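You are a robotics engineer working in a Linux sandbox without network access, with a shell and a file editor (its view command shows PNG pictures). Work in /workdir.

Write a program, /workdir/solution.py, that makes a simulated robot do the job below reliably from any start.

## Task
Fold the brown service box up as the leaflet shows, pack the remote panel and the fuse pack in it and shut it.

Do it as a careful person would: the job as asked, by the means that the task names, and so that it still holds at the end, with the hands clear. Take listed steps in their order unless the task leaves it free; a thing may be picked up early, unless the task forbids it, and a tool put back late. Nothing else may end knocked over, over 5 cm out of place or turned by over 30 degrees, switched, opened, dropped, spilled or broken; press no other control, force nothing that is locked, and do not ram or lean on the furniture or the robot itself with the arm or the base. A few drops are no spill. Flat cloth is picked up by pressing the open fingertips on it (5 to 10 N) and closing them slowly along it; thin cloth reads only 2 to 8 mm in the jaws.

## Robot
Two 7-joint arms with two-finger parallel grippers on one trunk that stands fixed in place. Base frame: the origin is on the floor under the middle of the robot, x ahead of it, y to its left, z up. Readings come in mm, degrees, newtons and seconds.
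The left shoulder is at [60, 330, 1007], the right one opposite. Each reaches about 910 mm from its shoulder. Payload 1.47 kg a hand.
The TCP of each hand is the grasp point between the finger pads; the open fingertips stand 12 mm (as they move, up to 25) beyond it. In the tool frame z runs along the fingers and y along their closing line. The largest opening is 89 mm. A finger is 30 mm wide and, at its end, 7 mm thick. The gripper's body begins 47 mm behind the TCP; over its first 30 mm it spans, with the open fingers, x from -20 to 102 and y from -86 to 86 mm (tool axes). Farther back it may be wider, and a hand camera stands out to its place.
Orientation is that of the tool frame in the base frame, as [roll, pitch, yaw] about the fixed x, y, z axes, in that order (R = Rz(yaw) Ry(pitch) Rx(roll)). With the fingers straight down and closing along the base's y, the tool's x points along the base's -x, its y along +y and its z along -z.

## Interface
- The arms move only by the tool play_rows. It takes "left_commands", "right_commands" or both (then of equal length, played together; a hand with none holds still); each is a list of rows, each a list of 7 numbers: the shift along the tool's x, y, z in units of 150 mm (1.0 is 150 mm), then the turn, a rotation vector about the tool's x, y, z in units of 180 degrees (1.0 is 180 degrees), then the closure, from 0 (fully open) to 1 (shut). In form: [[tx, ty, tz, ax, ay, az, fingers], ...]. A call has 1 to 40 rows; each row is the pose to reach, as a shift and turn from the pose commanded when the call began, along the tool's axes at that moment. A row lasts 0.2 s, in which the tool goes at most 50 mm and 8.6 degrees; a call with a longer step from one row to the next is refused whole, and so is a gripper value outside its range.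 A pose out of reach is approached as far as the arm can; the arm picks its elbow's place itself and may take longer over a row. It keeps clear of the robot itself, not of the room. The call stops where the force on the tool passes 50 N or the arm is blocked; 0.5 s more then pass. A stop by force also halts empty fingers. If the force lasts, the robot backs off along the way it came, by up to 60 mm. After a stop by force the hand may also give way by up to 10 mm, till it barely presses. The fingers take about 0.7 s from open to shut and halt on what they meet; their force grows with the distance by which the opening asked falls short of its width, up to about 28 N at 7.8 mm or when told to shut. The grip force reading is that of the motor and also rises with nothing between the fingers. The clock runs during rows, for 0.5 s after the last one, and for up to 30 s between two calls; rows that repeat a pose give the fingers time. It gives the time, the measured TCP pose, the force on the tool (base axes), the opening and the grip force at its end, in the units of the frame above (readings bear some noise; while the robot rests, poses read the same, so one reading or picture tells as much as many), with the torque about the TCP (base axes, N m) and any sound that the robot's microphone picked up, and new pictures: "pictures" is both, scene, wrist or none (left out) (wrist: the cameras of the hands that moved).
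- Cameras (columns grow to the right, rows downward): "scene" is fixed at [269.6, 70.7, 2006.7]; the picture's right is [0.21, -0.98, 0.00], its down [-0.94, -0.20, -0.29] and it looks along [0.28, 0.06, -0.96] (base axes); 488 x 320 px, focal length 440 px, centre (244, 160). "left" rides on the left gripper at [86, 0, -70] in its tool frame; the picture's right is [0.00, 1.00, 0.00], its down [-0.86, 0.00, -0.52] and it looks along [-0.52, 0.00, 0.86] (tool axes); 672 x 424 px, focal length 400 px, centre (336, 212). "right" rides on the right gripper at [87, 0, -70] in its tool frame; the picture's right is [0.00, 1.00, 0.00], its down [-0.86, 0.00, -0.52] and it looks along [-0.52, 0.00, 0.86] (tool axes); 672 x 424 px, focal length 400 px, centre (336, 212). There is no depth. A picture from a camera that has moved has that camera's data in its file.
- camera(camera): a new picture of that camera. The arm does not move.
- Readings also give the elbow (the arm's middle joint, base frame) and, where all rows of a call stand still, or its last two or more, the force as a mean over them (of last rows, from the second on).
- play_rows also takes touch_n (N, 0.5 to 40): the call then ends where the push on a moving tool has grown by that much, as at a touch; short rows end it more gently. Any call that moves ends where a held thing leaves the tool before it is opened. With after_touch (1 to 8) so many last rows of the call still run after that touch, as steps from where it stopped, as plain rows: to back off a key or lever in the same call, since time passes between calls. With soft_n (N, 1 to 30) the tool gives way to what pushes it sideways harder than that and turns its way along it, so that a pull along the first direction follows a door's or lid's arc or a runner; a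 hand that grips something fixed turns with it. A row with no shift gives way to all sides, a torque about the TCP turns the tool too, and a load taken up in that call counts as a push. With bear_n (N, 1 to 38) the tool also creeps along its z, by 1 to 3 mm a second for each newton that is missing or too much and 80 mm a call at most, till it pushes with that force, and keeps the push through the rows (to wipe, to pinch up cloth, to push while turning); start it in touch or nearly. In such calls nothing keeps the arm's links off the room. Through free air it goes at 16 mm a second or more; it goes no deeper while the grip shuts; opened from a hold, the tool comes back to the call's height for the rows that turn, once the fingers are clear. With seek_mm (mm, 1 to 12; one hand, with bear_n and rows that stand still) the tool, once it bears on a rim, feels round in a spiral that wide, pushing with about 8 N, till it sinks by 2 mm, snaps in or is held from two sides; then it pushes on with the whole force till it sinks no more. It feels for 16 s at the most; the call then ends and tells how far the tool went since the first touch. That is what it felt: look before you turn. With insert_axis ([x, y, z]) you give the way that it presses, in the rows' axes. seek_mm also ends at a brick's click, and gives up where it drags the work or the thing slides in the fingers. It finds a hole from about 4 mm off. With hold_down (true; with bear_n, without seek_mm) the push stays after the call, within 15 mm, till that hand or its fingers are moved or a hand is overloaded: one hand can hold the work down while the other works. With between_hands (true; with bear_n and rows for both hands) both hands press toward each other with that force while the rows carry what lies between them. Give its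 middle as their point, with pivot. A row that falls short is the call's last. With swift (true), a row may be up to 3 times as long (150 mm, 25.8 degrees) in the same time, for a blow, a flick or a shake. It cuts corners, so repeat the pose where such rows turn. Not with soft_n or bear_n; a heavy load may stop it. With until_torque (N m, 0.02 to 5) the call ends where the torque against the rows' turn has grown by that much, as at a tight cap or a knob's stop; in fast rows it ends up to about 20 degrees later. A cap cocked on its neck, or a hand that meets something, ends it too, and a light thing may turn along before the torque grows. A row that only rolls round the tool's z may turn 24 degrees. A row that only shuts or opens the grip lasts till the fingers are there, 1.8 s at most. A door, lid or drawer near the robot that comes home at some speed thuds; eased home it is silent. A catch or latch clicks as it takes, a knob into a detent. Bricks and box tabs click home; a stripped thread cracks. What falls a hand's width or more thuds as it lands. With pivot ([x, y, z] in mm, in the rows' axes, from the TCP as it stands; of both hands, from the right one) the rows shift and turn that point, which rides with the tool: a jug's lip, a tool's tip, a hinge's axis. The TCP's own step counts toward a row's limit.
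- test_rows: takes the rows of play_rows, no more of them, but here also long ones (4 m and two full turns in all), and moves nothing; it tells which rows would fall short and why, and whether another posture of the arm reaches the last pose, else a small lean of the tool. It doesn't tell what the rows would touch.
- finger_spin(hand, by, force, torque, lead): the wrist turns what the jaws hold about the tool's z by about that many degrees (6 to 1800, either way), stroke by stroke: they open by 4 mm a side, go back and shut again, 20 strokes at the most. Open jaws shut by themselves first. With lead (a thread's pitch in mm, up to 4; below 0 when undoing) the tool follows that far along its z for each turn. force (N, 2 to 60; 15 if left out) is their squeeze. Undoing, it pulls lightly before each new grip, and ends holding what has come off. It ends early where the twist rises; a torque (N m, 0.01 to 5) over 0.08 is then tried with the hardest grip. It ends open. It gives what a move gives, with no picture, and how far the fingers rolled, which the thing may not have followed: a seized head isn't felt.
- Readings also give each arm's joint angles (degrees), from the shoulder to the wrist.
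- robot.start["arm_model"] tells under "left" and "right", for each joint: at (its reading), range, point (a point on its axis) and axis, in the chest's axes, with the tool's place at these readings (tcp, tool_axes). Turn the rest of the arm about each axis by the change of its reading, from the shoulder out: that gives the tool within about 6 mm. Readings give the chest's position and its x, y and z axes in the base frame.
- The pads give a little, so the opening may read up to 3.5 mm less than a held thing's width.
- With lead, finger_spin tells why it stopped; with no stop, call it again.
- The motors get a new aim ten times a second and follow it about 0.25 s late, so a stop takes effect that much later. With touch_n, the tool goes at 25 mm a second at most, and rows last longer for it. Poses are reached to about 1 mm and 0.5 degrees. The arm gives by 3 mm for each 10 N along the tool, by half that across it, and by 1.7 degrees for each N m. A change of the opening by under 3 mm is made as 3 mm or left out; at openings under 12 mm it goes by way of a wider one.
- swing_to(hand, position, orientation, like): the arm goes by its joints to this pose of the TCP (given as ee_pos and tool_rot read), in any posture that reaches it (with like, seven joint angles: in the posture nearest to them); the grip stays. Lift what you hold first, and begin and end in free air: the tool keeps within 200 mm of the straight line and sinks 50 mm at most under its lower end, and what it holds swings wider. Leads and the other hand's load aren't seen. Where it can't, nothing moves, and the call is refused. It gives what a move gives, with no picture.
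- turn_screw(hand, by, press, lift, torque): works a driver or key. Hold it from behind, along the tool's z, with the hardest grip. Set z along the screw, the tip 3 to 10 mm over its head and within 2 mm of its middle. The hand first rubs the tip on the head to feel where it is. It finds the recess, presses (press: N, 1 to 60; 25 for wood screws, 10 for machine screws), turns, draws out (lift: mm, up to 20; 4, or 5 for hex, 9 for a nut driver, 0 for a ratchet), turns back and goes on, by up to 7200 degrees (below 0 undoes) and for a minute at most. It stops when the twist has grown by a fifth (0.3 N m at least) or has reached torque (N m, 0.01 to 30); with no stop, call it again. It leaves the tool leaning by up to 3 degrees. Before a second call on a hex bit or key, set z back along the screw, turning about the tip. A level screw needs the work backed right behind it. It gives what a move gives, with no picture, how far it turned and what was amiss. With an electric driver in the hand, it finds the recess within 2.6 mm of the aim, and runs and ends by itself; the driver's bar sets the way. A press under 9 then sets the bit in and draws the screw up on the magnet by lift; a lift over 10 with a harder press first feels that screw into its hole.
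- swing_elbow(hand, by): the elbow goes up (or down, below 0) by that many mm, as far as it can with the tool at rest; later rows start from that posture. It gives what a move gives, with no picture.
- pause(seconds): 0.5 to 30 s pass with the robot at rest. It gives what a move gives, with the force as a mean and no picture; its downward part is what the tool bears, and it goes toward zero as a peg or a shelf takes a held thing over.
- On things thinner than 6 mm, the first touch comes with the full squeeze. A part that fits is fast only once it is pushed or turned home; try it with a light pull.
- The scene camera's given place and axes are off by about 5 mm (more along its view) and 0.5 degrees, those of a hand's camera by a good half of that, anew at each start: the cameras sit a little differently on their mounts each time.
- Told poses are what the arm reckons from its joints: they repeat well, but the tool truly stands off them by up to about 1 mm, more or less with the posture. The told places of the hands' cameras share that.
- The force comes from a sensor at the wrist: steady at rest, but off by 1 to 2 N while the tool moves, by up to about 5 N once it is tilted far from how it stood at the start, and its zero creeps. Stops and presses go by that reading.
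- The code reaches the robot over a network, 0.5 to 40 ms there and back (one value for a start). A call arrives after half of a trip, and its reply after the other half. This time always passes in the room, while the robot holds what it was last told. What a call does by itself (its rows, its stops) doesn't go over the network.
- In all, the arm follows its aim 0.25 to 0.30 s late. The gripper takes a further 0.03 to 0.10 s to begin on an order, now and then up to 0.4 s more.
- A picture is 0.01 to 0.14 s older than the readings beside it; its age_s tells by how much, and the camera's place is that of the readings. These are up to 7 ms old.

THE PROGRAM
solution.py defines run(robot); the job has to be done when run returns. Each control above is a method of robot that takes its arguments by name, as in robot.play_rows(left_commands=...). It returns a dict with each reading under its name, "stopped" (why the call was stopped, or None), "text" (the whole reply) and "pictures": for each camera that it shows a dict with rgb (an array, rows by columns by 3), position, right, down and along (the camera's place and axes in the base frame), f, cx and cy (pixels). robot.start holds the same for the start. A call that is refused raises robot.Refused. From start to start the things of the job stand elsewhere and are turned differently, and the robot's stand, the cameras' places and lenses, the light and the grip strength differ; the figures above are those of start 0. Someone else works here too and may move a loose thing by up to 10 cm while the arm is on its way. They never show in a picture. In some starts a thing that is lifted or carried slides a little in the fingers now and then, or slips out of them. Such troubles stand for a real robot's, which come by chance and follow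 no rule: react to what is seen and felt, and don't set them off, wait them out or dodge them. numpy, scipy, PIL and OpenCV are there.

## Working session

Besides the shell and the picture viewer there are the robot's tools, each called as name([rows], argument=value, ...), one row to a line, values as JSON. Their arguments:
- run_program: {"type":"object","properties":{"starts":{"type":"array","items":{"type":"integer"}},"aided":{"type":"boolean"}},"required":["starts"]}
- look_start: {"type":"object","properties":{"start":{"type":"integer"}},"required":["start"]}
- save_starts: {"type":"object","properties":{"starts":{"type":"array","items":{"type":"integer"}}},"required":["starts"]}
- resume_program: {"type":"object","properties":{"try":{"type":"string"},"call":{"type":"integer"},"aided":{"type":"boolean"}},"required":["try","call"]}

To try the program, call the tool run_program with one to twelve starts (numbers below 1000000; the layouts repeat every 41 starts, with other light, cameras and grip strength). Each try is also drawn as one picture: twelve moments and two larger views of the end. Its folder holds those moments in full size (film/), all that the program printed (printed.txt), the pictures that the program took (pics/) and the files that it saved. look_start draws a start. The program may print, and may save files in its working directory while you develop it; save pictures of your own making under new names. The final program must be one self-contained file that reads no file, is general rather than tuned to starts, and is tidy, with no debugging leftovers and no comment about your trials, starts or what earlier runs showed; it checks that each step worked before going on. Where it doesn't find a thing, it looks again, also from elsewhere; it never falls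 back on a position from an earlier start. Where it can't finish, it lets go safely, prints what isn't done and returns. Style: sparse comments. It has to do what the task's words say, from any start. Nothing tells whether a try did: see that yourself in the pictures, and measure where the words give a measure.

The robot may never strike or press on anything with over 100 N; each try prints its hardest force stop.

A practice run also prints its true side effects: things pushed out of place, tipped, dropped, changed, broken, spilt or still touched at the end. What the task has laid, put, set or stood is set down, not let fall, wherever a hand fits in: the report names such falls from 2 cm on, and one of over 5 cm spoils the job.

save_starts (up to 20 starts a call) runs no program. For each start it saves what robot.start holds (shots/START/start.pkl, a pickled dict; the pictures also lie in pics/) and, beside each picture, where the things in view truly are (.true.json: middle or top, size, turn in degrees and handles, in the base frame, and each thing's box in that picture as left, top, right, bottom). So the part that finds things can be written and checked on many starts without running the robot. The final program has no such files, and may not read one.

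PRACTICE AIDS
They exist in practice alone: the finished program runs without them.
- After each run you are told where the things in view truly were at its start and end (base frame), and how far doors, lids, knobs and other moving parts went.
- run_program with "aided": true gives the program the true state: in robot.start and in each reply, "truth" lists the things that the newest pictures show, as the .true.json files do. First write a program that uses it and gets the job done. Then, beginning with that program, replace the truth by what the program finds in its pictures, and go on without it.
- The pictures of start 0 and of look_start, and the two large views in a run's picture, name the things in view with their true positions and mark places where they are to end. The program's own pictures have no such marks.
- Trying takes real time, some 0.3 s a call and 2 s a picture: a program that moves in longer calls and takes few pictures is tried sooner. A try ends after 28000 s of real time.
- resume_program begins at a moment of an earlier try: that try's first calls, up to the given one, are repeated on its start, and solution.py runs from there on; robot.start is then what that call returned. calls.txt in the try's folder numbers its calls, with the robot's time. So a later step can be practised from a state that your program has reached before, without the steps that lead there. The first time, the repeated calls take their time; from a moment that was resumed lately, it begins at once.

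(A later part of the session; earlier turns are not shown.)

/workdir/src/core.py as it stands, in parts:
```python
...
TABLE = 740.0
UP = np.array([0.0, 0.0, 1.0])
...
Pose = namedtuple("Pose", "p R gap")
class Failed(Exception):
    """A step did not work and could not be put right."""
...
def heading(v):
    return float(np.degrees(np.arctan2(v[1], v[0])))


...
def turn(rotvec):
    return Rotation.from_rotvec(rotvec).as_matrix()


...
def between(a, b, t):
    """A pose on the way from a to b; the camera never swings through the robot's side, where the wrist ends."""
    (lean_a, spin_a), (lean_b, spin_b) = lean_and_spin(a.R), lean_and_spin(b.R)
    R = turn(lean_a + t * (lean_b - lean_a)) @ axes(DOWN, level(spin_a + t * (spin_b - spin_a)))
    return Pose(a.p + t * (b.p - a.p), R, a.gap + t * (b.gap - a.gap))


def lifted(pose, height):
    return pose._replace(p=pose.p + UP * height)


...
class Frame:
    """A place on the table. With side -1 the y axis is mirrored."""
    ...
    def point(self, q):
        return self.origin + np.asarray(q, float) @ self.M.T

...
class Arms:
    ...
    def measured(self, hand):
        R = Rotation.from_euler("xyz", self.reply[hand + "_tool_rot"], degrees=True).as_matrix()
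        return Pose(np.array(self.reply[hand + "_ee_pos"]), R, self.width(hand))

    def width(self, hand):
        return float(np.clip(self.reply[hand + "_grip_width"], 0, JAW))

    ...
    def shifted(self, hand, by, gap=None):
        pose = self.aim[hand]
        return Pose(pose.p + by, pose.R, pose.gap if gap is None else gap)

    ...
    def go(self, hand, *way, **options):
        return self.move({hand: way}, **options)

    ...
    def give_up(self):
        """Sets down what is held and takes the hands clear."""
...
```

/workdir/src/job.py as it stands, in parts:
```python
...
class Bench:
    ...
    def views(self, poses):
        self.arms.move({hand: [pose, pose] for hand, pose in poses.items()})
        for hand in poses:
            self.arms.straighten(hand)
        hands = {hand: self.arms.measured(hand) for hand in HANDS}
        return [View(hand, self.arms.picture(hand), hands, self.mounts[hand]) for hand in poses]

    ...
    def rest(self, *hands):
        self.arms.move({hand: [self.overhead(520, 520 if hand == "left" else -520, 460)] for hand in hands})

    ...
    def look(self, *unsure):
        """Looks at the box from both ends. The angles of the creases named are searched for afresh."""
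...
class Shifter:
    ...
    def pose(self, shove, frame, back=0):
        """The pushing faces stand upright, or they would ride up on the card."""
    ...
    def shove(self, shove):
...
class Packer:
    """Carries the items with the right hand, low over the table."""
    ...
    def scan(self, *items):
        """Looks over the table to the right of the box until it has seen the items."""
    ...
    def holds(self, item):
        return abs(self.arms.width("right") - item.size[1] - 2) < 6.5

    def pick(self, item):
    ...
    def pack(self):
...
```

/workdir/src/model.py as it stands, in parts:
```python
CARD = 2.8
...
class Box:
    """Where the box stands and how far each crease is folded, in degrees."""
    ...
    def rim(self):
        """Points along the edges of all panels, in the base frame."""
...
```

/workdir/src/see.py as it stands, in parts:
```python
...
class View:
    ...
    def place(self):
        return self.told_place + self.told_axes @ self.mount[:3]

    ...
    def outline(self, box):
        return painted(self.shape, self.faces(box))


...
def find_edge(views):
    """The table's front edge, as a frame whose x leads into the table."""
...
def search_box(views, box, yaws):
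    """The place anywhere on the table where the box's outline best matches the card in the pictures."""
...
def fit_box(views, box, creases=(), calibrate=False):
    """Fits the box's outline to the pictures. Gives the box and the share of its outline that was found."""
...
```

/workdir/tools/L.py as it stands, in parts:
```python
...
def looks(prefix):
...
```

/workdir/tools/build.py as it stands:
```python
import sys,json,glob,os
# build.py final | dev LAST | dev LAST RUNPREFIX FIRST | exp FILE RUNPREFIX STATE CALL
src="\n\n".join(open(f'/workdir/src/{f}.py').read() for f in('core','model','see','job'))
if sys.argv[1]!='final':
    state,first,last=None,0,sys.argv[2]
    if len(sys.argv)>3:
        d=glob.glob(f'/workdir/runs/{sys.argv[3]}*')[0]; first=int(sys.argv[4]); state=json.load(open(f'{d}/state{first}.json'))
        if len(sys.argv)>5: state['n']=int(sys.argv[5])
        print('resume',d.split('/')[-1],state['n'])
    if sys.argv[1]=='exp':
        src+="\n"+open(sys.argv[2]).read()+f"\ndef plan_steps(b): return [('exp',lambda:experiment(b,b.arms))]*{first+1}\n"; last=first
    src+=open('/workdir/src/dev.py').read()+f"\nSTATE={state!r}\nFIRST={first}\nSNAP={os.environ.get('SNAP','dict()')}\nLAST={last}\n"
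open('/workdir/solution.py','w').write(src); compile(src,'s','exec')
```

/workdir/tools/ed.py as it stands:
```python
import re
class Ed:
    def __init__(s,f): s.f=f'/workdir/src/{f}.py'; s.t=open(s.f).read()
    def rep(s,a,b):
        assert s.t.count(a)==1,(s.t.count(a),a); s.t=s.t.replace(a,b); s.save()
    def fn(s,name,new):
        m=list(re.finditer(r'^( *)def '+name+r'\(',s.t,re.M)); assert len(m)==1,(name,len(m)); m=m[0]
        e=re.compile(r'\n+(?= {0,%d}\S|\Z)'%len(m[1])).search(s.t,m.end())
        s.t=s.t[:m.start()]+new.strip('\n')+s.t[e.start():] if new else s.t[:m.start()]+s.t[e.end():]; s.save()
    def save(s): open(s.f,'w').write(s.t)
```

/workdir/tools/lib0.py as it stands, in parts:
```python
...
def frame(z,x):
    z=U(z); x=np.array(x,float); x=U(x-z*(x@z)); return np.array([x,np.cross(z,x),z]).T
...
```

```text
truly, at the start (base frame, mm): brown service box middle [562.0, 251.0, 741.0], turned 166.0 degrees; remote panel middle [586.0, -258.0, 751.0], turned -132.0 degrees; brown service box inside top [562.0, 249.0, 743.0], turned 166.0 degrees; fuse pack middle [640.0, -145.0, 752.0], turned 174.0 degrees; brown service box right side middle [459.0, 276.0, 741.0], turned to -0.0 degrees (shut 90.0, open 0.0); brown service box right back ear middle [434.0, 174.0, 741.0], turned to 0.0 degrees (shut 90.0, open 0.0); brown service box right front ear middle [486.0, 381.0, 741.0], turned to -0.0 degrees (shut 90.0, open 0.0); brown service box back wall middle [537.0, 148.0, 741.0], turned to -0.0 degrees (shut 90.0, open 0.0); brown service box lid flap middle [489.0, -44.0, 741.0], turned to 0.0 degrees (shut 90.0, open 0.0); brown service box front wall middle [588.0, 354.0, 741.0], turned to -0.0 degrees (shut 90.0, open 0.0); brown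 service box wall top middle [595.0, 381.0, 741.0], turned to -0.0 degrees (shut 90.0, open 0.0); brown service box right lid wing middle [419.0, 70.0, 741.0], turned to 0.0 degrees (shut 90.0, open 0.0); brown service box left side middle [665.0, 225.0, 741.0], turned to -0.0 degrees (shut 90.0, open 0.0); brown service box inner wall middle [602.0, 408.0, 741.0], turned to 0.0 degrees (shut 90.0, open 0.0); brown service box lid middle [512.0, 50.0, 741.0], turned to 0.0 degrees (shut 90.0, open 0.0); brown service box left back ear middle [640.0, 123.0, 741.0], turned to 0.0 degrees (shut 90.0, open 0.0)
truly, at the end (base frame, mm): brown service box wall top middle [482.0, 19.0, 791.0], turned to 81.8 degrees (shut 90.0, open 0.0); brown service box front wall middle [483.0, 22.0, 766.0], turned to 89.5 degrees (shut 90.0, open 0.0); brown service box inner wall middle [482.0, 15.0, 767.0], turned to 97.3 degrees (shut 90.0, open 0.0); brown service box lid flap middle [482.0, 12.0, 764.0], turned to 87.5 degrees (shut 90.0, open 0.0); brown service box left side middle [557.0, -66.0, 766.0], turned to 89.6 degrees (shut 90.0, open 0.0); brown service box left lid wing middle [553.0, -69.0, 768.0], turned to 87.9 degrees (shut 90.0, open 0.0); brown service box back wall middle [469.0, -141.0, 766.0], turned to 89.7 degrees (shut 90.0, open 0.0); brown service box lid middle [476.0, -65.0, 787.0], turned to 92.7 degrees (shut 90.0, open 0.0); box leaflet middle [899.0, 32.0, 873.0], turned -115.0 degrees; brown service box right side middle [395.0, -53.0, 766.0], turned to 89.6 degrees (shut 90.0, open 0.0)
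truly, parts that move: brown service box right side turns from 90 (shut) to 0 (open) degrees: -0 at the start, -1.6 to 134.6 on the way, 89.6 at the end; brown service box right back ear turns from 90 (shut) to 0 (open) degrees: 0 at the start, -0.8 to 159.9 on the way, 92.5 at the end; brown service box right front ear turns from 90 (shut) to 0 (open) degrees: -0 at the start, -0.8 to 160.4 on the way, 89.6 at the end; brown service box back wall turns from 90 (shut) to 0 (open) degrees: -0 at the start, -0.2 to 90.5 on the way, 89.7 at the end; brown service box lid flap turns from 90 (shut) to 0 (open) degrees: 0 at the start, 0 to 123.3 on the way, 87.5 at the end; brown service box front wall turns from 90 (shut) to 0 (open) degrees: -0 at the start, -0 to 90.5 on the way, 89.5 at the end; brown service box wall top turns from 90 (shut) to 0 (open) degrees: -0 at the start, -0 to 97.7 on the way, 81.8 at the end; brown service box right lid wing turns from 90 (shut) to 0 (open) degrees: 0 at the start, 0 to 167.7 on the way, 87.9 at the end

start 97: the program ran to its end; ended at 718 s after 289 calls; force stops 0; side effects: none; picture: runs/063_start97/film.png
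truly, at the start (base frame, mm): brown service box middle [520.0, 209.0, 741.0], turned 11.0 degrees; remote panel middle [524.0, -139.0, 751.0], turned -43.0 degrees; brown service box inside top [519.0, 211.0, 743.0], turned 11.0 degrees; fuse pack middle [680.0, -59.0, 752.0], turned -36.0 degrees; brown service box left back ear middle [396.0, 294.0, 741.0], turned to 0.0 degrees (shut 90.0, open 0.0); brown service box left side middle [415.0, 190.0, 741.0], turned to -0.0 degrees (shut 90.0, open 0.0); brown service box back wall middle [500.0, 314.0, 741.0], turned to -0.0 degrees (shut 90.0, open 0.0); brown service box left lid wing middle [387.0, 398.0, 741.0], turned to 0.0 degrees (shut 90.0, open 0.0); brown service box lid middle [482.0, 413.0, 741.0], turned to 0.0 degrees (shut 90.0, open 0.0); brown service box left front ear middle [435.0, 84.0, 741.0], turned to -0.0 degrees (shut 90.0, open 0.0); brown service box front wall middle [539.0, 105.0, 741.0], turned to -0.0 degrees (shut 90.0, open 0.0); brown service box right back ear middle [604.0, 332.0, 741.0], turned to 0.0 degrees (shut 90.0, open 0.0); brown service box right side middle [624.0, 229.0, 741.0], turned to -0.0 degrees (shut 90.0, open 0.0); brown service box wall top middle [544.0, 77.0, 741.0], turned to -0.0 degrees (shut 90.0, open 0.0); brown service box right lid wing middle [575.0, 434.0, 741.0], turned to 0.0 degrees (shut 90.0, open 0.0); brown service box lid flap middle [464.0, 508.0, 741.0], turned to 0.0 degrees (shut 90.0, open 0.0)
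truly, at the end (base frame, mm): brown service box wall top middle [480.0, -10.0, 791.0], turned to 80.7 degrees (shut 90.0, open 0.0); brown service box front wall middle [479.0, -14.0, 766.0], turned to 89.5 degrees (shut 90.0, open 0.0); brown service box inner wall middle [480.0, -6.0, 767.0], turned to 98.3 degrees (shut 90.0, open 0.0); brown service box lid flap middle [480.0, -3.0, 764.0], turned to 86.8 degrees (shut 90.0, open 0.0); box leaflet middle [827.0, 293.0, 873.0], turned -104.0 degrees; brown service box right back ear middle [541.0, 143.0, 766.0], turned to 92.0 degrees (shut 90.0, open 0.0); brown service box right side middle [565.0, 64.0, 766.0], turned to 89.6 degrees (shut 90.0, open 0.0); brown service box right lid wing middle [561.0, 68.0, 768.0], turned to 87.9 degrees (shut 90.0, open 0.0); brown service box back wall middle [487.0, 150.0, 766.0], turned to 89.2 degrees (shut 90.0, open 0.0); brown service box lid middle [483.0, 74.0, 787.0], turned to 93.2 degrees (shut 90.0, open 0.0); brown service box left side middle [402.0, 72.0, 766.0], turned to 89.6 degrees (shut 90.0, open 0.0)
truly, parts that move: brown service box left back ear turns from 90 (shut) to 0 (open) degrees: 0 at the start, -2.6 to 163 on the way, 90.1 at the end; brown service box left side turns from 90 (shut) to 0 (open) degrees: -0 at the start, -2.9 to 135.9 on the way, 89.6 at the end; brown service box back wall turns from 90 (shut) to 0 (open) degrees: -0 at the start, -0.2 to 90.5 on the way, 89.2 at the end; brown service box left lid wing turns from 90 (shut) to 0 (open) degrees: 0 at the start, 0 to 168.1 on the way, 87.9 at the end; brown service box lid turns from 90 (shut) to 0 (open) degrees: 0 at the start, -2.7 to 93.2 on the way, 93.2 at the end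; brown service box left front ear turns from 90 (shut) to 0 (open) degrees: -0 at the start, -2.6 to 161.5 on the way, 89.6 at the end; brown service box front wall turns from 90 (shut) to 0 (open) degrees: -0 at the start, -0 to 90.5 on the way, 89.5 at the end; brown service box right back ear turns from 90 (shut) to 0 (open) degrees: 0 at the start, -0.6 to 162.8 on the way, 92 at the end

start 99: the program ran to its end; ended at 768 s after 309 calls; force stops 0; side effects: none; picture: runs/063_start99/film.png
truly, at the start (base frame, mm): brown service box middle [440.0, 338.0, 741.0], turned -17.0 degrees; remote panel middle [494.0, 33.0, 751.0], turned 156.0 degrees; brown service box inside top [441.0, 340.0, 743.0], turned -17.0 degrees; fuse pack middle [547.0, -70.0, 752.0], turned 115.0 degrees; brown service box back wall middle [472.0, 440.0, 741.0], turned to -0.0 degrees (shut 90.0, open 0.0); brown service box right back ear middle [573.0, 408.0, 741.0], turned to 0.0 degrees (shut 90.0, open 0.0); brown service box right side middle [542.0, 307.0, 741.0], turned to -0.0 degrees (shut 90.0, open 0.0); brown service box lid middle [502.0, 536.0, 741.0], turned to 0.0 degrees (shut 90.0, open 0.0); brown service box left back ear middle [370.0, 471.0, 741.0], turned to 0.0 degrees (shut 90.0, open 0.0); brown service box right lid wing middle [594.0, 511.0, 741.0], turned to 0.0 degrees (shut 90.0, open 0.0); box leaflet middle [732.0, 346.0, 873.0], turned -89.0 degrees; brown service box left side middle [339.0, 370.0, 741.0], turned to -0.0 degrees (shut 90.0, open 0.0); brown service box left lid wing middle [411.0, 568.0, 741.0], turned to 0.0 degrees (shut 90.0, open 0.0); brown service box front wall middle [409.0, 237.0, 741.0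], turned to -0.0 degrees (shut 90.0, open 0.0); brown service box inner wall middle [392.0, 184.0, 741.0], turned to 0.0 degrees (shut 90.0, open 0.0); brown service box right front ear middle [510.0, 204.0, 741.0], turned to -0.0 degrees (shut 90.0, open 0.0)
truly, at the end (base frame, mm): box leaflet middle [732.0, 346.0, 873.0], turned -89.0 degrees; brown service box wall top middle [479.0, 6.0, 791.0], turned to 80.3 degrees (shut 90.0, open 0.0); brown service box front wall middle [479.0, 2.0, 766.0], turned to 89.5 degrees (shut 90.0, open 0.0); brown service box inner wall middle [479.0, 10.0, 767.0], turned to 98.7 degrees (shut 90.0, open 0.0); brown service box lid flap middle [479.0, 13.0, 764.0], turned to 87.3 degrees (shut 90.0, open 0.0); brown service box right side middle [556.0, 89.0, 766.0], turned to 89.6 degrees (shut 90.0, open 0.0); brown service box right lid wing middle [552.0, 92.0, 768.0], turned to 88.0 degrees (shut 90.0, open 0.0); brown service box lid middle [474.0, 89.0, 787.0], turned to 92.8 degrees (shut 90.0, open 0.0); brown service box back wall middle [470.0, 166.0, 766.0], turned to 89.6 degrees (shut 90.0, open 0.0); brown service box left lid wing middle [397.0, 82.0, 768.0], turned to 87.9 degrees (shut 90.0, open 0.0); brown service box left side middle [393.0, 79.0, 766.0], turned to 89.6 degrees (shut 90.0, open 0.0)
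truly, parts that move: brown service box back wall turns from 90 (shut) to 0 (open) degrees: -0 at the start, -0.3 to 90.5 on the way, 89.6 at the end; brown service box right back ear turns from 90 (shut) to 0 (open) degrees: 0 at the start, -0.2 to 161.4 on the way, 92.5 at the end; brown service box right side turns from 90 (shut) to 0 (open) degrees: -0 at the start, -0 to 130.5 on the way, 89.6 at the end; brown service box lid turns from 90 (shut) to 0 (open) degrees: 0 at the start, -2.7 to 92.8 on the way, 92.8 at the end; brown service box left back ear turns from 90 (shut) to 0 (open) degrees: 0 at the start, -3.1 to 161.4 on the way, 90.1 at the end; brown service box right lid wing turns from 90 (shut) to 0 (open) degrees: 0 at the start, 0 to 169.6 on the way, 88 at the end; brown service box left side turns from 90 (shut) to 0 (open) degrees: -0 at the start, -1.6 to 136.2 on the way, 89.6 at the end; brown service box left lid wing turns from 90 (shut) to 0 (open) degrees: 0 at the start, 0 to 168.6 on the way, 87.9 at the end

start 100: the program ran to its end; ended at 787 s after 304 calls; force stops 0; side effects: none; picture: runs/063_start100/film.png
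truly, at the start (base frame, mm): brown service box middle [617.0, 166.0, 741.0], turned 166.0 degrees; remote panel middle [478.0, -266.0, 751.0], turned 1.0 degrees; brown service box inside top [617.0, 164.0, 743.0], turned 166.0 degrees; fuse pack middle [665.0, -316.0, 752.0], turned -101.0 degrees; brown service box right front ear middle [541.0, 296.0, 741.0], turned to -0.0 degrees (shut 90.0, open 0.0)
truly, at the end (base frame, mm): brown service box wall top middle [480.0, 23.0, 791.0], turned to 81.3 degrees (shut 90.0, open 0.0); brown service box front wall middle [480.0, 27.0, 766.0], turned to 89.5 degrees (shut 90.0, open 0.0); brown service box inner wall middle [480.0, 20.0, 767.0], turned to 97.8 degrees (shut 90.0, open 0.0); brown service box lid flap middle [480.0, 16.0, 764.0], turned to 87.3 degrees (shut 90.0, open 0.0); brown service box left side middle [561.0, -56.0, 766.0], turned to 89.6 degrees (shut 90.0, open 0.0); brown service box left lid wing middle [557.0, -59.0, 768.0], turned to 87.9 degrees (shut 90.0, open 0.0); brown service box lid middle [480.0, -60.0, 787.0], turned to 92.9 degrees (shut 90.0, open 0.0); brown service box back wall middle [479.0, -137.0, 766.0], turned to 89.6 degrees (shut 90.0, open 0.0); brown service box right side middle [398.0, -54.0, 766.0], turned to 89.6 degrees (shut 90.0, open 0.0); box leaflet middle [908.0, 33.0, 873.0], turned -92.0 degrees
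truly, parts that move: brown service box right front ear turns from 90 (shut) to 0 (open) degrees: -0 at the start, -2.3 to 159.6 on the way, 89.6 at the end; brown service box right side turns from 90 (shut) to 0 (open) degrees: -0 at the start, -1.2 to 135.7 on the way, 89.6 at the end; brown service box wall top turns from 90 (shut) to 0 (open) degrees: -0 at the start, -0 to 97.8 on the way, 81.3 at the end; brown service box front wall turns from 90 (shut) to 0 (open) degrees: -0 at the start, -0 to 90.4 on the way, 89.5 at the end; brown service box lid flap turns from 90 (shut) to 0 (open) degrees: 0 at the start, 0 to 124.4 on the way, 87.3 at the end; brown service box inner wall turns from 90 (shut) to 0 (open) degrees: 0 at the start, 0 to 104.1 on the way, 97.8 at the end; brown service box left lid wing turns from 90 (shut) to 0 (open) degrees: 0 at the start, 0 to 167.5 on the way, 87.9 at the end; brown service box lid turns from 90 (shut) to 0 (open) degrees: 0 at the start, -2.7 to 92.9 on the way, 92.9 at the end

start 102: the program ran to its end; ended at 784 s after 312 calls; force stops 0; side effects: none; picture: runs/063_start102/film.png
truly, at the start (base frame, mm): brown service box middle [580.0, 224.0, 741.0], turned -26.0 degrees; remote panel middle [520.0, -112.0, 751.0], turned 48.0 degrees; brown service box inside top [581.0, 225.0, 743.0], turned -26.0 degrees; fuse pack middle [785.0, -35.0, 752.0], turned -94.0 degrees; brown service box left side middle [484.0, 270.0, 741.0], turned to -0.0 degrees (shut 90.0, open 0.0); brown service box left front ear middle [438.0, 173.0, 741.0], turned to -0.0 degrees (shut 90.0, open 0.0); brown service box left back ear middle [530.0, 365.0, 741.0], turned to 0.0 degrees (shut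 90.0, open 0.0); brown service box front wall middle [534.0, 128.0, 741.0], turned to -0.0 degrees (shut 90.0, open 0.0); brown service box back wall middle [626.0, 320.0, 741.0], turned to -0.0 degrees (shut 90.0, open 0.0); brown service box wall top middle [521.0, 103.0, 741.0], turned to -0.0 degrees (shut 90.0, open 0.0); brown service box inner wall middle [509.0, 78.0, 741.0], turned to 0.0 degrees (shut 90.0, open 0.0); brown service box left lid wing middle [585.0, 455.0, 741.0], turned to 0.0 degrees (shut 90.0, open 0.0); brown service box right side middle [675.0, 178.0, 741.0], turned to -0.0 degrees (shut 90.0, open 0.0); brown service box lid middle [670.0, 411.0, 741.0], turned to 0.0 degrees (shut 90.0, open 0.0); brown service box right front ear middle [628.0, 81.0, 741.0], turned to -0.0 degrees (shut 90.0, open 0.0); brown service box right back ear middle [721.0, 273.0, 741.0], turned to 0.0 degrees (shut 90.0, open 0.0)
truly, at the end (base frame, mm): brown service box middle [485.0, 53.0, 741.0], turned -1.0 degrees; brown service box wall top middle [484.0, -26.0, 791.0], turned to 81.6 degrees (shut 90.0, open 0.0); brown service box front wall middle [484.0, -29.0, 766.0], turned to 89.5 degrees (shut 90.0, open 0.0); brown service box inner wall middle [484.0, -22.0, 767.0], turned to 97.4 degrees (shut 90.0, open 0.0); brown service box lid flap middle [484.0, -17.0, 767.0], turned to 86.0 degrees (shut 90.0, open 0.0); brown service box right back ear middle [540.0, 130.0, 766.0], turned to 89.4 degrees (shut 90.0, open 0.0); brown service box right lid wing middle [562.0, 56.0, 770.0], turned to 88.9 degrees (shut 90.0, open 0.0); brown service box right side middle [567.0, 52.0, 766.0], turned to 89.6 degrees (shut 90.0, open 0.0); brown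 service box back wall middle [486.0, 135.0, 766.0], turned to 87.5 degrees (shut 90.0, open 0.0); brown service box lid middle [485.0, 60.0, 789.0], turned to 93.7 degrees (shut 90.0, open 0.0); box leaflet middle [876.0, 240.0, 873.0], turned -105.0 degrees; brown service box left lid wing middle [408.0, 58.0, 770.0], turned to 88.7 degrees (shut 90.0, open 0.0); brown service box left side middle [403.0, 54.0, 766.0], turned to 89.6 degrees (shut 90.0, open 0.0)
truly, parts that move: brown service box left side turns from 90 (shut) to 0 (open) degrees: -0 at the start, -2.6 to 137.8 on the way, 89.6 at the end; brown service box left front ear turns from 90 (shut) to 0 (open) degrees: -0 at the start, -5.7 to 161.1 on the way, 89.6 at the end; brown service box left back ear turns from 90 (shut) to 0 (open) degrees: 0 at the start, -5.7 to 161.7 on the way, 89.4 at the end; brown service box front wall turns from 90 (shut) to 0 (open) degrees: -0 at the start, -0 to 90.5 on the way, 89.5 at the end; brown service box back wall turns from 90 (shut) to 0 (open) degrees: -0 at the start, -0.5 to 90.5 on the way, 87.5 at the end; brown service box wall top turns from 90 (shut) to 0 (open) degrees: -0 at the start, -0 to 97.6 on the way, 81.6 at the end; brown service box inner wall turns from 90 (shut) to 0 (open) degrees: 0 at the start, 0 to 109.5 on the way, 97.4 at the end; brown service box left lid wing turns from 90 (shut) to 0 (open) degrees: 0 at the start, 0 to 170.9 on the way, 88.7 at the end

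start 105: the program ran to its end; ended at 775 s after 301 calls; force stops 0; side effects: none; picture: runs/063_start105/film.png
truly, at the start (base frame, mm): brown service box middle [531.0, 202.0, 741.0], turned -160.0 degrees; remote panel middle [419.0, -157.0, 751.0], turned 160.0 degrees; brown service box inside top [531.0, 201.0, 743.0], turned -160.0 degrees; fuse pack middle [530.0, -186.0, 752.0], turned -106.0 degrees; brown service box right side middle [431.0, 166.0, 741.0], turned to -0.0 degrees (shut 90.0, open 0.0); brown service box right front ear middle [394.0, 266.0, 741.0], turned to -0.0 degrees (shut 90.0, open 0.0); brown service box right lid wing middle [513.0, -28.0, 741.0], turned to 0.0 degrees (shut 90.0, open 0.0); brown service box front wall middle [494.0, 302.0, 741.0], turned to -0.0 degrees (shut 90.0, open 0.0); brown service box wall top middle [484.0, 328.0, 741.0], turned to -0.0 degrees (shut 90.0, open 0.0); brown service box right back ear middle [468.0, 66.0, 741.0], turned to 0.0 degrees (shut 90.0, open 0.0); brown service box inner wall middle [475.0, 354.0, 741.0], turned to 0.0 degrees (shut 90.0, open 0.0); brown service box back wall middle [567.0, 103.0, 741.0], turned to -0.0 degrees (shut 90.0, open 0.0); brown service box lid flap middle [636.0, -83.0, 741.0], turned to 0.0 degrees (shut 90.0, open 0.0); brown service box lid middle [602.0, 8.0, 741.0], turned to 0.0 degrees (shut 90.0, open 0.0); brown service box left side middle [630.0, 239.0, 741.0], turned to -0.0 degrees (shut 90.0, open 0.0); brown service box left front ear middle [593.0, 340.0, 741.0], turned to -0.0 degrees (shut 90.0, open 0.0)
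truly, at the end (base frame, mm): brown service box wall top middle [482.0, 23.0, 791.0], turned to 79.9 degrees (shut 90.0, open 0.0); brown service box front wall middle [482.0, 26.0, 766.0], turned to 89.5 degrees (shut 90.0, open 0.0); brown service box inner wall middle [482.0, 19.0, 768.0], turned to 99.1 degrees (shut 90.0, open 0.0); brown service box lid flap middle [483.0, 15.0, 764.0], turned to 87.6 degrees (shut 90.0, open 0.0); brown service box left side middle [567.0, -53.0, 766.0], turned to 89.6 degrees (shut 90.0, open 0.0); brown service box left lid wing middle [563.0, -56.0, 768.0], turned to 87.9 degrees (shut 90.0, open 0.0); brown service box lid middle [485.0, -61.0, 787.0], turned to 92.6 degrees (shut 90.0, open 0.0); brown service box back wall middle [488.0, -137.0, 766.0], turned to 89.8 degrees (shut 90.0, open 0.0); box leaflet middle [830.0, 240.0, 873.0], turned -82.0 degrees; brown service box right lid wing middle [408.0, -61.0, 768.0], turned to 87.9 degrees (shut 90.0, open 0.0); brown service box right side middle [403.0, -59.0, 766.0], turned to 89.6 degrees (shut 90.0, open 0.0)
truly, parts that move: brown service box right side turns from 90 (shut) to 0 (open) degrees: -0 at the start, -2.4 to 135.8 on the way, 89.6 at the end; brown service box right front ear turns from 90 (shut) to 0 (open) degrees: -0 at the start, -2.3 to 160.6 on the way, 89.6 at the end; brown service box right lid wing turns from 90 (shut) to 0 (open) degrees: 0 at the start, 0 to 169.3 on the way, 87.9 at the end; brown service box front wall turns from 90 (shut) to 0 (open) degrees: -0 at the start, -0 to 90.5 on the way, 89.5 at the end; brown service box wall top turns from 90 (shut) to 0 (open) degrees: -0 at the start, -0 to 97.6 on the way, 79.9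 at the end; brown service box right back ear turns from 90 (shut) to 0 (open) degrees: 0 at the start, -2.3 to 160.6 on the way, 90.1 at the end; brown service box inner wall turns from 90 (shut) to 0 (open) degrees: 0 at the start, 0 to 109.1 on the way, 99.1 at the end; brown service box back wall turns from 90 (shut) to 0 (open) degrees: -0 at the start, -0.2 to 90.5 on the way, 89.8 at the end
```

```bash
cd /workdir; tools/sum 063
```

```text
063_start100 1:2set/2.0pick 3:4push 6:2looks,drag 10:3nip 13:2looks,drag 15:2set/2.0pick | END bw=87/90 lid=88/93 flap=68/87 Fw=80/88 Nw=98/88
063_start102 1:2set/2.0pick 3:7push 6:2looks,drag 10:3nip,LEFT THE TOOL 13:2looks,drag 15:2set/2.0pick | END bw=86/88 lid=89/94 flap=63/86 Fw=86/89 Nw=99/89
063_start105 1:2set/2.0pick 3:4push 6:2looks,drag 10:3nip 13:2looks,drag 15:2set/2.0pick | END bw=88/90 lid=88/93 flap=68/88 Fw=80/88 Nw=92/88
063_start83 1:2set/2.0pick 3:4push 6:2looks,drag 10:3nip 13:2looks,drag 15:2set/2.0pick | END bw=89/90 lid=86/92 flap=69/88 Fw=80/88 Nw=90/88
063_start84 1:2set/2.0pick 2:q0.68 3:5push 6:2looks,drag 10:3nip,LEFT THE TOOL 13:3looks,drag 15:2set/2.0pick | END bw=89/90 lid=88/93 flap=69/88 Fw=81/88 Nw=98/92
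063_start86 1:2set/2.0pick 3:4push 10:3nip 13:2looks,drag 15:2set/2.0pick 16:2looks,drag | END bw=88/89 lid=88/93 flap=68/87 Fw=87/88 Nw=80/88
063_start87 1:2set/2.0pick 3:4push 4:q0.76 6:2looks,drag 10:3nip 13:2looks,drag 15:2set/2.0pick | END bw=88/89 lid=89/94 flap=68/86 Fw=81/88 Nw=89/88
063_start89 1:2set/2.0pick,F38 3:3push 6:2looks,drag 10:3nip,LEFT THE TOOL 13:2looks,drag 15:2set/2.0pick 16:q0.78 18:q0.8 | END bw=89/90 lid=88/93 flap=71/87 Fw=81/88 Nw=95/89
063_start92 1:2set/2.0pick 3:4push 6:2looks,drag 10:3nip 13:2looks,drag 15:2set/2.0pick | END bw=90/90 lid=87/93 flap=70/87 Fw=81/88 Nw=91/88
063_start94 1:2set/2.0pick 3:4push 6:2looks,drag 10:3nip 13:2looks,drag 15:2set/2.0pick | END bw=86/90 lid=87/93 flap=67/88 Fw=80/88 Nw=86/88
063_start97 1:2set/2.0pick 3:3push 6:2looks,drag 10:3nip 13:2looks,drag 15:2set/2.0pick | END bw=88/89 lid=88/93 flap=68/87 Fw=81/88 Nw=90/88
063_start99 1:2set/2.0pick 3:5push 6:2looks,drag 10:3nip 12:2looks,drag 13:2looks,drag 15:2set/2.0pick | END bw=90/90 lid=86/93 flap=70/87 Fw=80/88 Nw=85/88
```

```bash
cd /workdir && python3 tools/build.py final && tools/lg 063_start89 1 1 | cut -c1-200; tools/lg 063_start102 16 18 | cut -c1-160|tail -12; python3 - <<'E'
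import pickle,glob
for d in sorted(glob.glob('/workdir/runs/063*')):
    L=pickle.load(open(d+'/looks.pkl','rb'))
    print(d[-8:],[(round(l['angles']['lid']+l['angles']['back wall'],1)) for l in L[-2:]],end='; ')
E
```

```text
== 1 make room (call 6)
14 pick r(219 -241 36) g68 
15 pick r(218 -243 8) g68 
16 pick r(218 -244 16) g45 G17 
17 carry r(232 -364 34) g45 G16 
18 carry r(231 -365 5) g45 G17 TOUCH@3
19 carry r(230 -364 137) g55 
26 pick r(85 -300 34) g72 
27 pick r(85 -300 8) g72 
28 pick r(85 -299 16) g50 G21 
29 carry r(146 -466 33) g50 G21 
30 carry r(147 -466 4) g50 F(-21 -8 38) G22 TOUCH@3
31 carry r(147 -466 136) g59 
297 shut r(-0 -109 83) g0 
298 ease l(0 -10 92) g0 lid=71 
299 shut l(1 -13 79) g0 r(-1 -101 62) g0 bw=87 lid=84 flap=92 
300 ease l(1 -15 69) g0 F(1 1 2) lid=90 flap=89 
301 shut l(1 -18 61) g0 F(0 2 4) bw=90 lid=92 
302 shut l(1 -17 70) g0 bw=88 lid=94 flap=86 
  LOOK 305 True q=0.94 at 485.4 52.7 -0.6 err 0.4 -0.3 0.4  bw=86/88 lid=89/94 flap=63/86 Fw=86/89 Nw=91/89
== 17 take the hands away (call 306)
== 18 END (call 307)
308 run 
309 run 
  LOOK 311 True q=0.94 at 485.3 52.6 -0.6 err 0.3 -0.4 0.4  bw=86/88 lid=89/94 flap=63/86 Fw=86/89 Nw=99/89
start100 [182.5, 182.5]; start102 [181.2, 181.2]; start105 [182.4, 182.4]; _start83 [182.4, 182.4]; _start84 [182.4, 182.4]; _start86 [181.8, 181.8]; _start87 [182.4, 182.4]; _start89 [182.3, 182.3]; _start92 [182.5, 182.5]; _start94 [182.4, 182.4]; _start97 [182.4, 182.4]; _start99 [182.4, 182.4]; 
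```

```bash
cd /workdir && for r in 063_start102 060_start47 063_start99; do tools/lg $r 2 3 | grep "LOOK" | cut -c1-60 | awk '{printf "%s,%s,%s  ", $6,$7,$8}'; echo; done; tools/lg 063_start99 10 12 | grep LOOK | cut -c1-70; cat tools/show.py | head -30
```

```text
580.8,222.1,-25.9  581.6,224.6,-25.8  581.7,224.2,-25.7  581.5,224.3,-25.8  581.5,224.5,-25.8  581.2,224.6,-25.8  483.6,26.2,-25.8  443.0,36.9,-4.9  427.3,38.6,-0.8  
618.8,161.7,26.0  619.0,156.8,25.6  523.7,85.4,47.1  584.1,115.2,25.6  552.8,100.4,25.5  577.7,106.3,17.4  559.6,115.3,4.4  529.5,114.2,2.1  
437.3,336.5,-17.4  440.1,338.8,-17.5  373.5,128.6,-17.5  373.2,128.4,-17.5  355.2,71.7,-17.6  405.8,71.3,1.7  367.0,69.1,4.5  
  LOOK 168 True q=0.96 at 425.4 76.1 5.6 err -0.6 1.1 -0.4  fw=87/90 F
  LOOK 185 True q=0.94 at 422.5 78.5 4.8 err -1.5 -0.5 -0.2  bw=10/12 
  LOOK 192 True q=0.95 at 441.5 78.9 4.6 err -0.5 -0.1 -0.4  bw=12/12 
  LOOK 203 True q=0.97 at 442.4 78.9 5.4 err -0.6 -0.1 -0.6  bw=17/16 
exec(open('/workdir/tools/L.py').read())
# show.py RUN scale raw|fit look-numbers
L=looks(sys.argv[1]); ims=[]
for n in sys.argv[4:]:
    l=L[int(n.split('.')[0])]; b=l['box']
    if sys.argv[3]=='fit': b=fit_box(l['views'],b,[k for k,a in b.angles.items() if a])[0]
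    ims+=[overlay(v,b if sys.argv[3]!='raw' else None) for i,v in enumerate(l['views']) if '.' not in n or int(n[-1])==i]
sheet(ims,min(len(ims),3 if len(ims)%3==0 else 2),float(sys.argv[2]))
```

```bash
cd /workdir && tools/lg 063_start102 3 3 | cut -c1-130 | head -24; tools/lg 063_start99 3 3 | cut -c1-130 | sed -n 7,16p; cat tools/L.py
```

```text
== 3 bring the box to the table's edge (call 45)
  LOOK 47 True q=0.99 at 581.6 224.6 -25.8 err 1.6 0.6 0.2 edge 376/-0.8 
49 shove l(2 348 3) g76 TOUCH@4
  LOOK 52 True q=1.00 at 581.7 224.2 -25.7 err 1.7 0.2 0.3 edge 378/-0.5 
54 shove l(-0 348 3) g76 TOUCH@4
  LOOK 57 True q=1.00 at 581.5 224.3 -25.8 err 1.5 0.3 0.2 edge 378/-0.4 
59 shove l(0 347 3) g76 TOUCH@4
  LOOK 62 True q=1.00 at 581.5 224.5 -25.8 err 1.5 0.5 0.2 edge 378/-0.5 
64 shove l(0 347 3) g75 TOUCH@4
  LOOK 67 True q=1.00 at 581.2 224.6 -25.8 err 1.2 0.6 0.2 edge 378/-0.4 
69 shove l(1 348 3) g77 TOUCH@4
  LOOK 73 True q=1.00 at 483.6 26.2 -25.8 err 1.6 0.2 0.2 edge 378/-0.5 
75 shove l(83 225 6) g89 TOUCH@4
  LOOK 79 True q=0.99 at 443.0 36.9 -4.9 err 1.0 -1.1 0.1 edge 378/-0.4 
81 shove l(153 56 2) g78 TOUCH@4
  LOOK 85 True q=0.99 at 427.3 38.6 -0.8 err 1.3 -0.4 0.2 edge 377/-0.4 
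62 shove l(0 348 1) g76 TOUCH@4
  LOOK 66 True q=0.98 at 355.2 71.7 -17.6 err 0.2 1.7 -0.6 edge 324/5.1 
  LOOK 72 True q=1.00 at 405.8 71.3 1.7 err -1.2 1.3 -0.3 edge 324/5.1 
74 shove l(154 56 1) g76 TOUCH@4
  LOOK 78 True q=0.99 at 367.0 69.1 4.5 err -1.0 1.1 -0.5 edge 324/5.1 
import pickle,json,glob,time,sys,os
for _f in ('core','model','see'): exec(compile(open(f'/workdir/src/{_f}.py').read(),_f,'exec'))
np.set_printoptions(precision=1,suppress=True,linewidth=200)
def overlay(view,box=None,items=()):
    im=np.clip(view.rgb,0,255).astype('u1')[:,:,::-1].copy()
    im[~view.seen]=im[~view.seen]//2+np.array([40,0,40],'u1')
    if box:
        for f in view.faces(box): cv2.polylines(im,[np.round(np.clip(f,-9999,9999)*8).astype('i4')],True,(0,0,255),1,cv2.LINE_AA,3)
    for it,fr in items:
        l,w,h=it.size; c=np.array([(-l/2,-w/2,h),(l/2,-w/2,h),(l/2,w/2,h),(-l/2,w/2,h)])
        cv2.polylines(im,[np.round(view.project(fr.point(c))*8).astype('i4')],True,(0,255,0),1,cv2.LINE_AA,3)
    return im
def sheet(ims,cols,scale,out='/tmp/m.png'):
    ims=list(ims)+[ims[0]*0]*(-len(ims)%cols)
    M=np.vstack([np.hstack(ims[i:i+cols]) for i in range(0,len(ims),cols)])
    cv2.imwrite(out,cv2.resize(M,None,fx=scale,fy=scale,interpolation=cv2.INTER_AREA))
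def looks(prefix):
    d=glob.glob(f'/workdir/runs/{prefix}*')[0]; out=[]; files=sorted(f for f in glob.glob(d+'/pics/*.png') if not f.split('/')[-1].startswith('000'))
    L=pickle.load(open(d+'/looks.pkl','rb')); files=files[len(files)-sum(len(l['n']) for l in L):]
    for l in L:
        st=l['state']; l['views']=[]
        for h,n in l['n']:
            f=files.pop(0); c=json.load(open(f[:-4]+'.json')); c['rgb']=cv2.imread(f)[:,:,::-1]
            l['views'].append(View(h,c,{k:Pose(*v) for k,v in l['hands'].items()},np.array(st['mounts'][h])))
        l['box']=st['box'] and Box(Frame(*st['box'][0]),st['box'][1]); l['edge']=st['edge'] and Frame(*st['edge']); out.append(l)
    return {l['n'][0][1]:l for l in out}
def startviews(n):
    st=pickle.load(open(f'/workdir/shots/{n}/start.pkl','rb'))
    P={h:Pose(np.array(st[h+'_ee_pos']),Rotation.from_euler('xyz',st[h+'_tool_rot'],degrees=True).as_matrix(),89.) for h in HANDS}
    T={t['name']:t for c in ('scene','left','right') for t in json.load(open(f'/workdir/shots/{n}/pics/000_{c}.true.json'))['things']}
    return [View(h,st['pictures'][h],P,np.zeros(6)) for h in HANDS],T
```

```bash
cd /workdir && cat > /tmp/sv.py <<'E'
exec(open('/workdir/tools/L.py').read())
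for d in sorted(glob.glob('/workdir/runs/06[03]*')+glob.glob('/workdir/runs/054*')):
    L=looks(d.split('/')[-1]); ks=sorted(L); v=L[ks[0]]['views']; old=L[ks[1]]['box']
    b=search_box(v,Box(Frame(v[0].place(),0)),range(0,360,5)); f,q=fit_box(v,b)
    t=L[ks[0]]['truth'].get('brown service box')
    print(d[-8:],f'{q:.2f}',(b.frame.origin-old.frame.origin)[:2],(f.frame.origin-t['centre'])[:2] if t else '',end=' | ')
E
python3 /tmp/sv.py
```

```text
_start49 0.99 [0. 0.] [-3.1 -1.3] | _start50 0.92 [0. 0.] [-1.7  0.8] | _start54 0.86 [0. 0.] [ 0.9 -0.4] | _start66 0.91 [6. 0.] [-0.9 -0.8] | _start70 0.88 [0. 0.] [-0.9 -1.6] | _start41 0.77 [0. 0.] [3.  0.4] | _start47 0.72 [0. 0.] [-4.1  3.3] | _start60 0.59 [0. 0.] [2.2 3. ] | _start62 0.98 [0. 0.] [-0.2  0.8] | _start75 0.92 [0. 0.] [-0.4  2.4] | _start76 0.85 [0. 0.] [-1.7  1.5] | _start77 0.99 [-6. -6.] [0.9 0.4] | _start95 0.98 [0. 0.] [1.2 6. ] | start100 1.00 [0. 0.] [-3.1  0.3] | start102 0.71 [0. 0.] [3.4 1.2] | start105 0.79 [0. 0.] [0.7 1.7] | _start83 0.76 [0. 0.] [ 1.9 -3. ] | _start84 0.92 [0. 0.] [-2.8  2.1] | _start86 0.84 [ 0. -6.] [-0.2  2.2] | _start87 0.77 [0. 0.] [-5.3  3.2] | _start89 0.97 [0. 0.] [2.3 1.9] | _start92 0.80 [0. 0.] [ 0.1 -0.4] | _start94 0.68 [0. 0.] [-0.2 -2.2] | _start97 0.88 [0. 0.] [1.7 1.9] | Traceback (most recent call last):
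  File "/tmp/sv.py", line 6, in <module>
    print(d[-8:],f'{q:.2f}',(b.frame.origin-old.frame.origin)[:2],(f.frame.origin-t['centre'])[:2] if t else '',end=' | ')
                                            ^^^^^^^^^
AttributeError: 'NoneType' object has no attribute 'frame'
```

```bash
cd /workdir/tools && python3 - <<'E'
from ed import Ed
e=Ed('see')
e.rep('''def search_angle(views, box, name):
''','''def shows_card(views, box):
    """Whether a good part of the box is in view and has the colour of card."""
    inside = np.concatenate([view.card[view.outline(box) & view.seen] for view in views])
    return inside.sum() > 0.75 * max(len(inside), 40000)


def search_angle(views, box, name):
''')
e=Ed('job')
e.rep('''            self.edge = find_edge(views)
            if self.edge:
                break
        else:
            raise Failed("the table's edge was not found")
        self.box = search_box(views, Box(Frame((550, 250), 0)), range(0, 360, 5))
''','''            self.edge = find_edge(views)
            self.box = search_box(views, Box(Frame(views[0].place(), 0)), range(0, 360, 5))
            if self.edge and shows_card(views, self.box):
                break
        else:
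            raise Failed("the box was not found" if self.edge else "the table's edge was not found")
''')
e.rep('''        self.barred = []
''','''        self.barred = []
        self.doubts = 0
''')
e.rep('''        if height < 1.8:
            rubbing''','''        # An early touch may be on the card. If a new look shows the box where it was, it is taken for the table.
        self.doubts = self.doubts + 1 if height > 1.8 + 1.5 * self.doubts else 0
        if self.doubts > 2:
            raise Failed("something is under the fingers")
        if not self.doubts:
            rubbing''')
e.rep('''                self.barred.append(shove.frames[0].point(shove.spot))
''','''                self.barred.append(shove.frames[0].point(shove.spot))
                self.doubts = 0
''')
e.rep('''            self.arms.go("right", lifted(down, 4), lifted(down, 1), lifted(down, -4), touch_n=4)
''','''            self.arms.go("right", *[lifted(down, z) for z in np.arange(5, -5, -1.5)], touch_n=4)
''')
E
cd .. && cat > /tmp/sv.py <<'E'
exec(open('/workdir/tools/L.py').read())
for d in sorted(glob.glob('/workdir/runs/06[03]*')+glob.glob('/workdir/runs/054*')):
    L=looks(d.split('/')[-1]); ks=sorted(L); v=L[ks[0]]['views']
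    b=search_box(v,Box(Frame(v[0].place(),0)),range(0,360,5))
    i=np.concatenate([w.card[w.outline(b)&w.seen] for w in v])
    print(d[-3:],len(i)//1000,f'{i.mean():.2f}',end=' | ')
E
python3 /tmp/sv.py
```

```text
t49 78 0.96 | t50 94 0.96 | t54 99 0.97 | t66 86 0.96 | t70 116 0.96 | t41 77 0.98 | t47 113 0.97 | t60 113 0.98 | t62 95 0.96 | t75 72 0.95 | t76 69 0.96 | t77 85 0.96 | t95 97 0.98 | 100 115 0.96 | 102 92 0.96 | 105 111 0.97 | t83 100 0.96 | t84 92 0.96 | t86 89 0.94 | t87 88 0.97 | t89 82 0.95 | t92 87 0.98 | t94 96 0.97 | t97 90 0.96 | t99 70 0.96 | 
```

```bash
cd /workdir/tools && python3 - <<'E'
from ed import Ed
e=Ed('job')
e.fn('carry','''
    def lower(self, pose):
        """Tells whether the held item came all the way down."""
        self.arms.go("right", *[lifted(pose, z) for z in np.arange(5, -5, -1.5)], touch_n=4)
        return (self.arms.measured("right").p - pose.p)[2] < 14

    def carry(self, item, grip, point, spin):
        """Sets the held item down on a point with the camera at a heading, or puts it back if that is blocked."""
        R = turn(UP * np.radians(spin - heading(grip.R[:, 0])))
        down = Pose(point + R @ (grip.p - self.bench.items[item].origin), R @ grip.R, grip.gap)
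        card = self.bench.box.rim()

        def clear(pose):
            near = np.linalg.norm((card - pose.p)[:, :2], axis=1) < 90
            return lifted(pose, (card[near, 2] - TABLE + 14).max(initial=32))

        there = [clear(between(grip, down, t)) for t in np.linspace(0, 1, 16)]
        for way, end in ((there, down), (there[::-1], grip)):
            self.arms.go("right", *way, speed=25, loaded=True)
            if not self.holds(item) or self.lower(end):
                break
        ajar = self.arms.shifted("right", UP, max(self.arms.width("right"), item.size[1]) + 9)
        self.arms.go("right", *[ajar] * 4, lifted(ajar, 10), lifted(ajar, 30), lifted(ajar, 130))
''')
E
cd .. && mkdir -p exp && cat > exp/blocked.py <<'E'
def experiment(b, a):
    p = Packer(b)
    b.look(); b.rest("left"); p.scan(REMOTE)
    grip = p.pick(REMOTE); f = b.box.frame
    p.carry(REMOTE, grip, f.point((70, 0, CARD)), f.yaw + 90)
    b.look(); b.rest("left"); p.scan(FUSES)
    grip = p.pick(FUSES)
    a.go("right", lifted(grip, 90), loaded=True)
    a.give_up()
    p.pack()
E
python3 tools/build.py exp exp/blocked.py 063_start94 15
```

```text
resume 063_start94 219
```

resume_program(try="063_start94", call=219, aided=true)

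```text
start 94: the program ran to its end; ended at 722 s after 84 calls; force stops 0; side effects: none; picture: runs/064_start94/film.png
truly, at the start (base frame, mm): brown service box middle [562.0, 251.0, 741.0], turned 166.0 degrees; remote panel middle [586.0, -258.0, 751.0], turned -132.0 degrees; brown service box inside top [562.0, 249.0, 743.0], turned 166.0 degrees; fuse pack middle [640.0, -145.0, 752.0], turned 174.0 degrees; brown service box right side middle [459.0, 276.0, 741.0], turned to -0.0 degrees (shut 90.0, open 0.0); brown service box right back ear middle [434.0, 174.0, 741.0], turned to 0.0 degrees (shut 90.0, open 0.0); brown service box right front ear middle [486.0, 381.0, 741.0], turned to -0.0 degrees (shut 90.0, open 0.0); brown service box back wall middle [537.0, 148.0, 741.0], turned to -0.0 degrees (shut 90.0, open 0.0); brown service box lid flap middle [489.0, -44.0, 741.0], turned to 0.0 degrees (shut 90.0, open 0.0); brown service box front wall middle [588.0, 354.0, 741.0], turned to -0.0 degrees (shut 90.0, open 0.0); brown service box wall top middle [595.0, 381.0, 741.0], turned to -0.0 degrees (shut 90.0, open 0.0); brown service box right lid wing middle [419.0, 70.0, 741.0], turned to 0.0 degrees (shut 90.0, open 0.0); brown service box left side middle [665.0, 225.0, 741.0], turned to -0.0 degrees (shut 90.0, open 0.0); brown service box inner wall middle [602.0, 408.0, 741.0], turned to 0.0 degrees (shut 90.0, open 0.0); brown service box lid middle [512.0, 50.0, 741.0], turned to 0.0 degrees (shut 90.0, open 0.0); brown service box left back ear middle [640.0, 123.0, 741.0], turned to 0.0 degrees (shut 90.0, open 0.0)
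truly, at the end (base frame, mm): brown service box middle [476.0, -57.0, 741.0], turned 175.0 degrees; remote panel middle [508.0, -64.0, 754.0], turned -5.0 degrees; brown service box inside top [476.0, -59.0, 743.0], turned 175.0 degrees; fuse pack middle [439.0, -57.0, 755.0], turned 176.0 degrees; brown service box lid flap middle [452.0, -331.0, 827.0], turned to 63.2 degrees (shut 90.0, open 0.0); brown service box left lid wing middle [537.0, -260.0, 802.0], turned to 86.7 degrees (shut 90.0, open 0.0); brown service box right lid wing middle [381.0, -247.0, 802.0], turned to 87.1 degrees (shut 90.0, open 0.0); brown service box lid middle [459.0, -257.0, 783.0], turned to -0.7 degrees (shut 90.0, open 0.0); brown service box wall top middle [483.0, 21.0, 791.0], turned to 81.8 degrees (shut 90.0, open 0.0); brown service box front wall middle [483.0, 24.0, 766.0], turned to 89.5 degrees (shut 90.0, open 0.0); brown service box inner wall middle [482.0, 17.0, 767.0], turned to 97.3 degrees (shut 90.0, open 0.0); brown service box right front ear middle [431.0, 25.0, 766.0], turned to 89.6 degrees (shut 90.0, open 0.0); brown service box left front ear middle [534.0, 16.0, 765.0], turned to 89.6 degrees (shut 90.0, open 0.0); brown service box back wall middle [467.0, -162.0, 750.0], turned to 19.6 degrees (shut 90.0, open 0.0); brown service box right back ear middle [415.0, -132.0, 766.0], turned to 87.5 degrees (shut 90.0, open 0.0); brown service box left back ear middle [523.0, -141.0, 765.0], turned to 87.3 degrees (shut 90.0, open 0.0)
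truly, parts that move: brown service box right side turns from 90 (shut) to 0 (open) degrees: -0 at the start, -1.6 to 134.6 on the way, 89.7 at the end; brown service box right back ear turns from 90 (shut) to 0 (open) degrees: 0 at the start, -0.8 to 159.9 on the way, 87.5 at the end; brown service box right front ear turns from 90 (shut) to 0 (open) degrees: -0 at the start, -0.8 to 160.4 on the way, 89.6 at the end; brown service box back wall turns from 90 (shut) to 0 (open) degrees: -0 at the start, -0.2 to 86.8 on the way, 19.6 at the end; brown service box lid flap turns from 90 (shut) to 0 (open) degrees: 0 at the start, 0 to 123.3 on the way, 63.2 at the end; brown service box front wall turns from 90 (shut) to 0 (open) degrees: -0 at the start, -0 to 90.5 on the way, 89.5 at the end; brown service box wall top turns from 90 (shut) to 0 (open) degrees: -0 at the start, -0 to 97.7 on the way, 81.8 at the end; brown service box right lid wing turns from 90 (shut) to 0 (open) degrees: 0 at the start, 0 to 167.7 on the way, 87.1 at the end
```

```bash
cd /workdir && tools/lg 064 | cut -c1-130
```

```text
== 15 exp (call 219)
  LOOK 221 True q=0.97 at 476.8 -58.5 -4.6 err -1.2 -1.5 0.4  bw=20/20 lid=-0/-0 flap=62/63 Fw=83/87 Nw=83/87
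223 rest l(-36 -578 343) g88 Ns=90 Fs=91 
230 pick r(106 473 35) g72 
231 pick r(109 472 8) g72 
232 pick r(110 473 16) g50 G18 
233 carry r(69 -1 73) g50 G19 
234 lower r(70 -0 57) g50 G20 TOUCH@1
235 carry r(111 471 35) g50 G19 
236 lower r(110 472 10) g50 G19 TOUCH@3
237 carry r(109 473 142) g59 
  LOOK 239 True q=0.98 at 476.9 -58.2 -4.7 err -1.1 -1.2 0.3  bw=20/20 lid=-1/-1 flap=62/63 Fw=83/87 Nw=84/87
249 pick r(-34 467 36) g68 
250 pick r(-33 468 9) g68 
251 pick r(-32 469 17) g45 G15 
252 experiment r(-32 469 94) g45 G15 
253 give_up l(-36 -577 346) g88 
254 give_up r(-32 469 5) g45 G15 TOUCH@3
255 give_up r(-33 469 8) g58 
256 withdraw r(-45 463 166) g58 
  LOOK 259 True q=0.97 at 476.8 -58.5 -4.7 err -1.2 -1.5 0.3  bw=21/20 lid=-1/-1 flap=62/63 Fw=83/87 Nw=84/87
268 pick r(110 472 35) g72 
269 pick r(110 473 9) g72 
270 pick r(111 473 16) g50 
  LOOK 273 True q=0.94 at 475.6 -59.1 -4.5 err -2.4 -2.1 0.5 edge 380/-6.5 
275 carry r(35 -1 73) g50 G19 
276 lower r(34 -1 20) g50 G18 TOUCH@2
277 carry r(33 0 153) g59 
  LOOK 280 True q=0.97 at 476.5 -58.8 -4.6 err -1.5 -1.8 0.4  bw=20/20 lid=-0/-1 flap=62/63 Fw=83/87 Nw=83/87
290 pick r(-32 467 34) g68 
291 pick r(-32 467 8) g68 
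292 pick r(-31 468 16) g46 G15 
  LOOK 295 True q=0.99 at 474.5 -58.9 -4.5 err -3.5 -1.9 0.5 edge 380/-6.5 
297 carry r(-34 -1 74) g46 G15 
298 lower r(-34 -1 8) g46 G15 TOUCH@8
299 carry r(-33 -1 140) g54 
  LOOK 302 True q=0.96 at 474.5 -58.5 -4.8 err -1.5 -1.5 0.2  bw=21/20 lid=-1/-1 flap=62/63 Fw=83/87 Nw=83/87
== 16 END (call 303)
```

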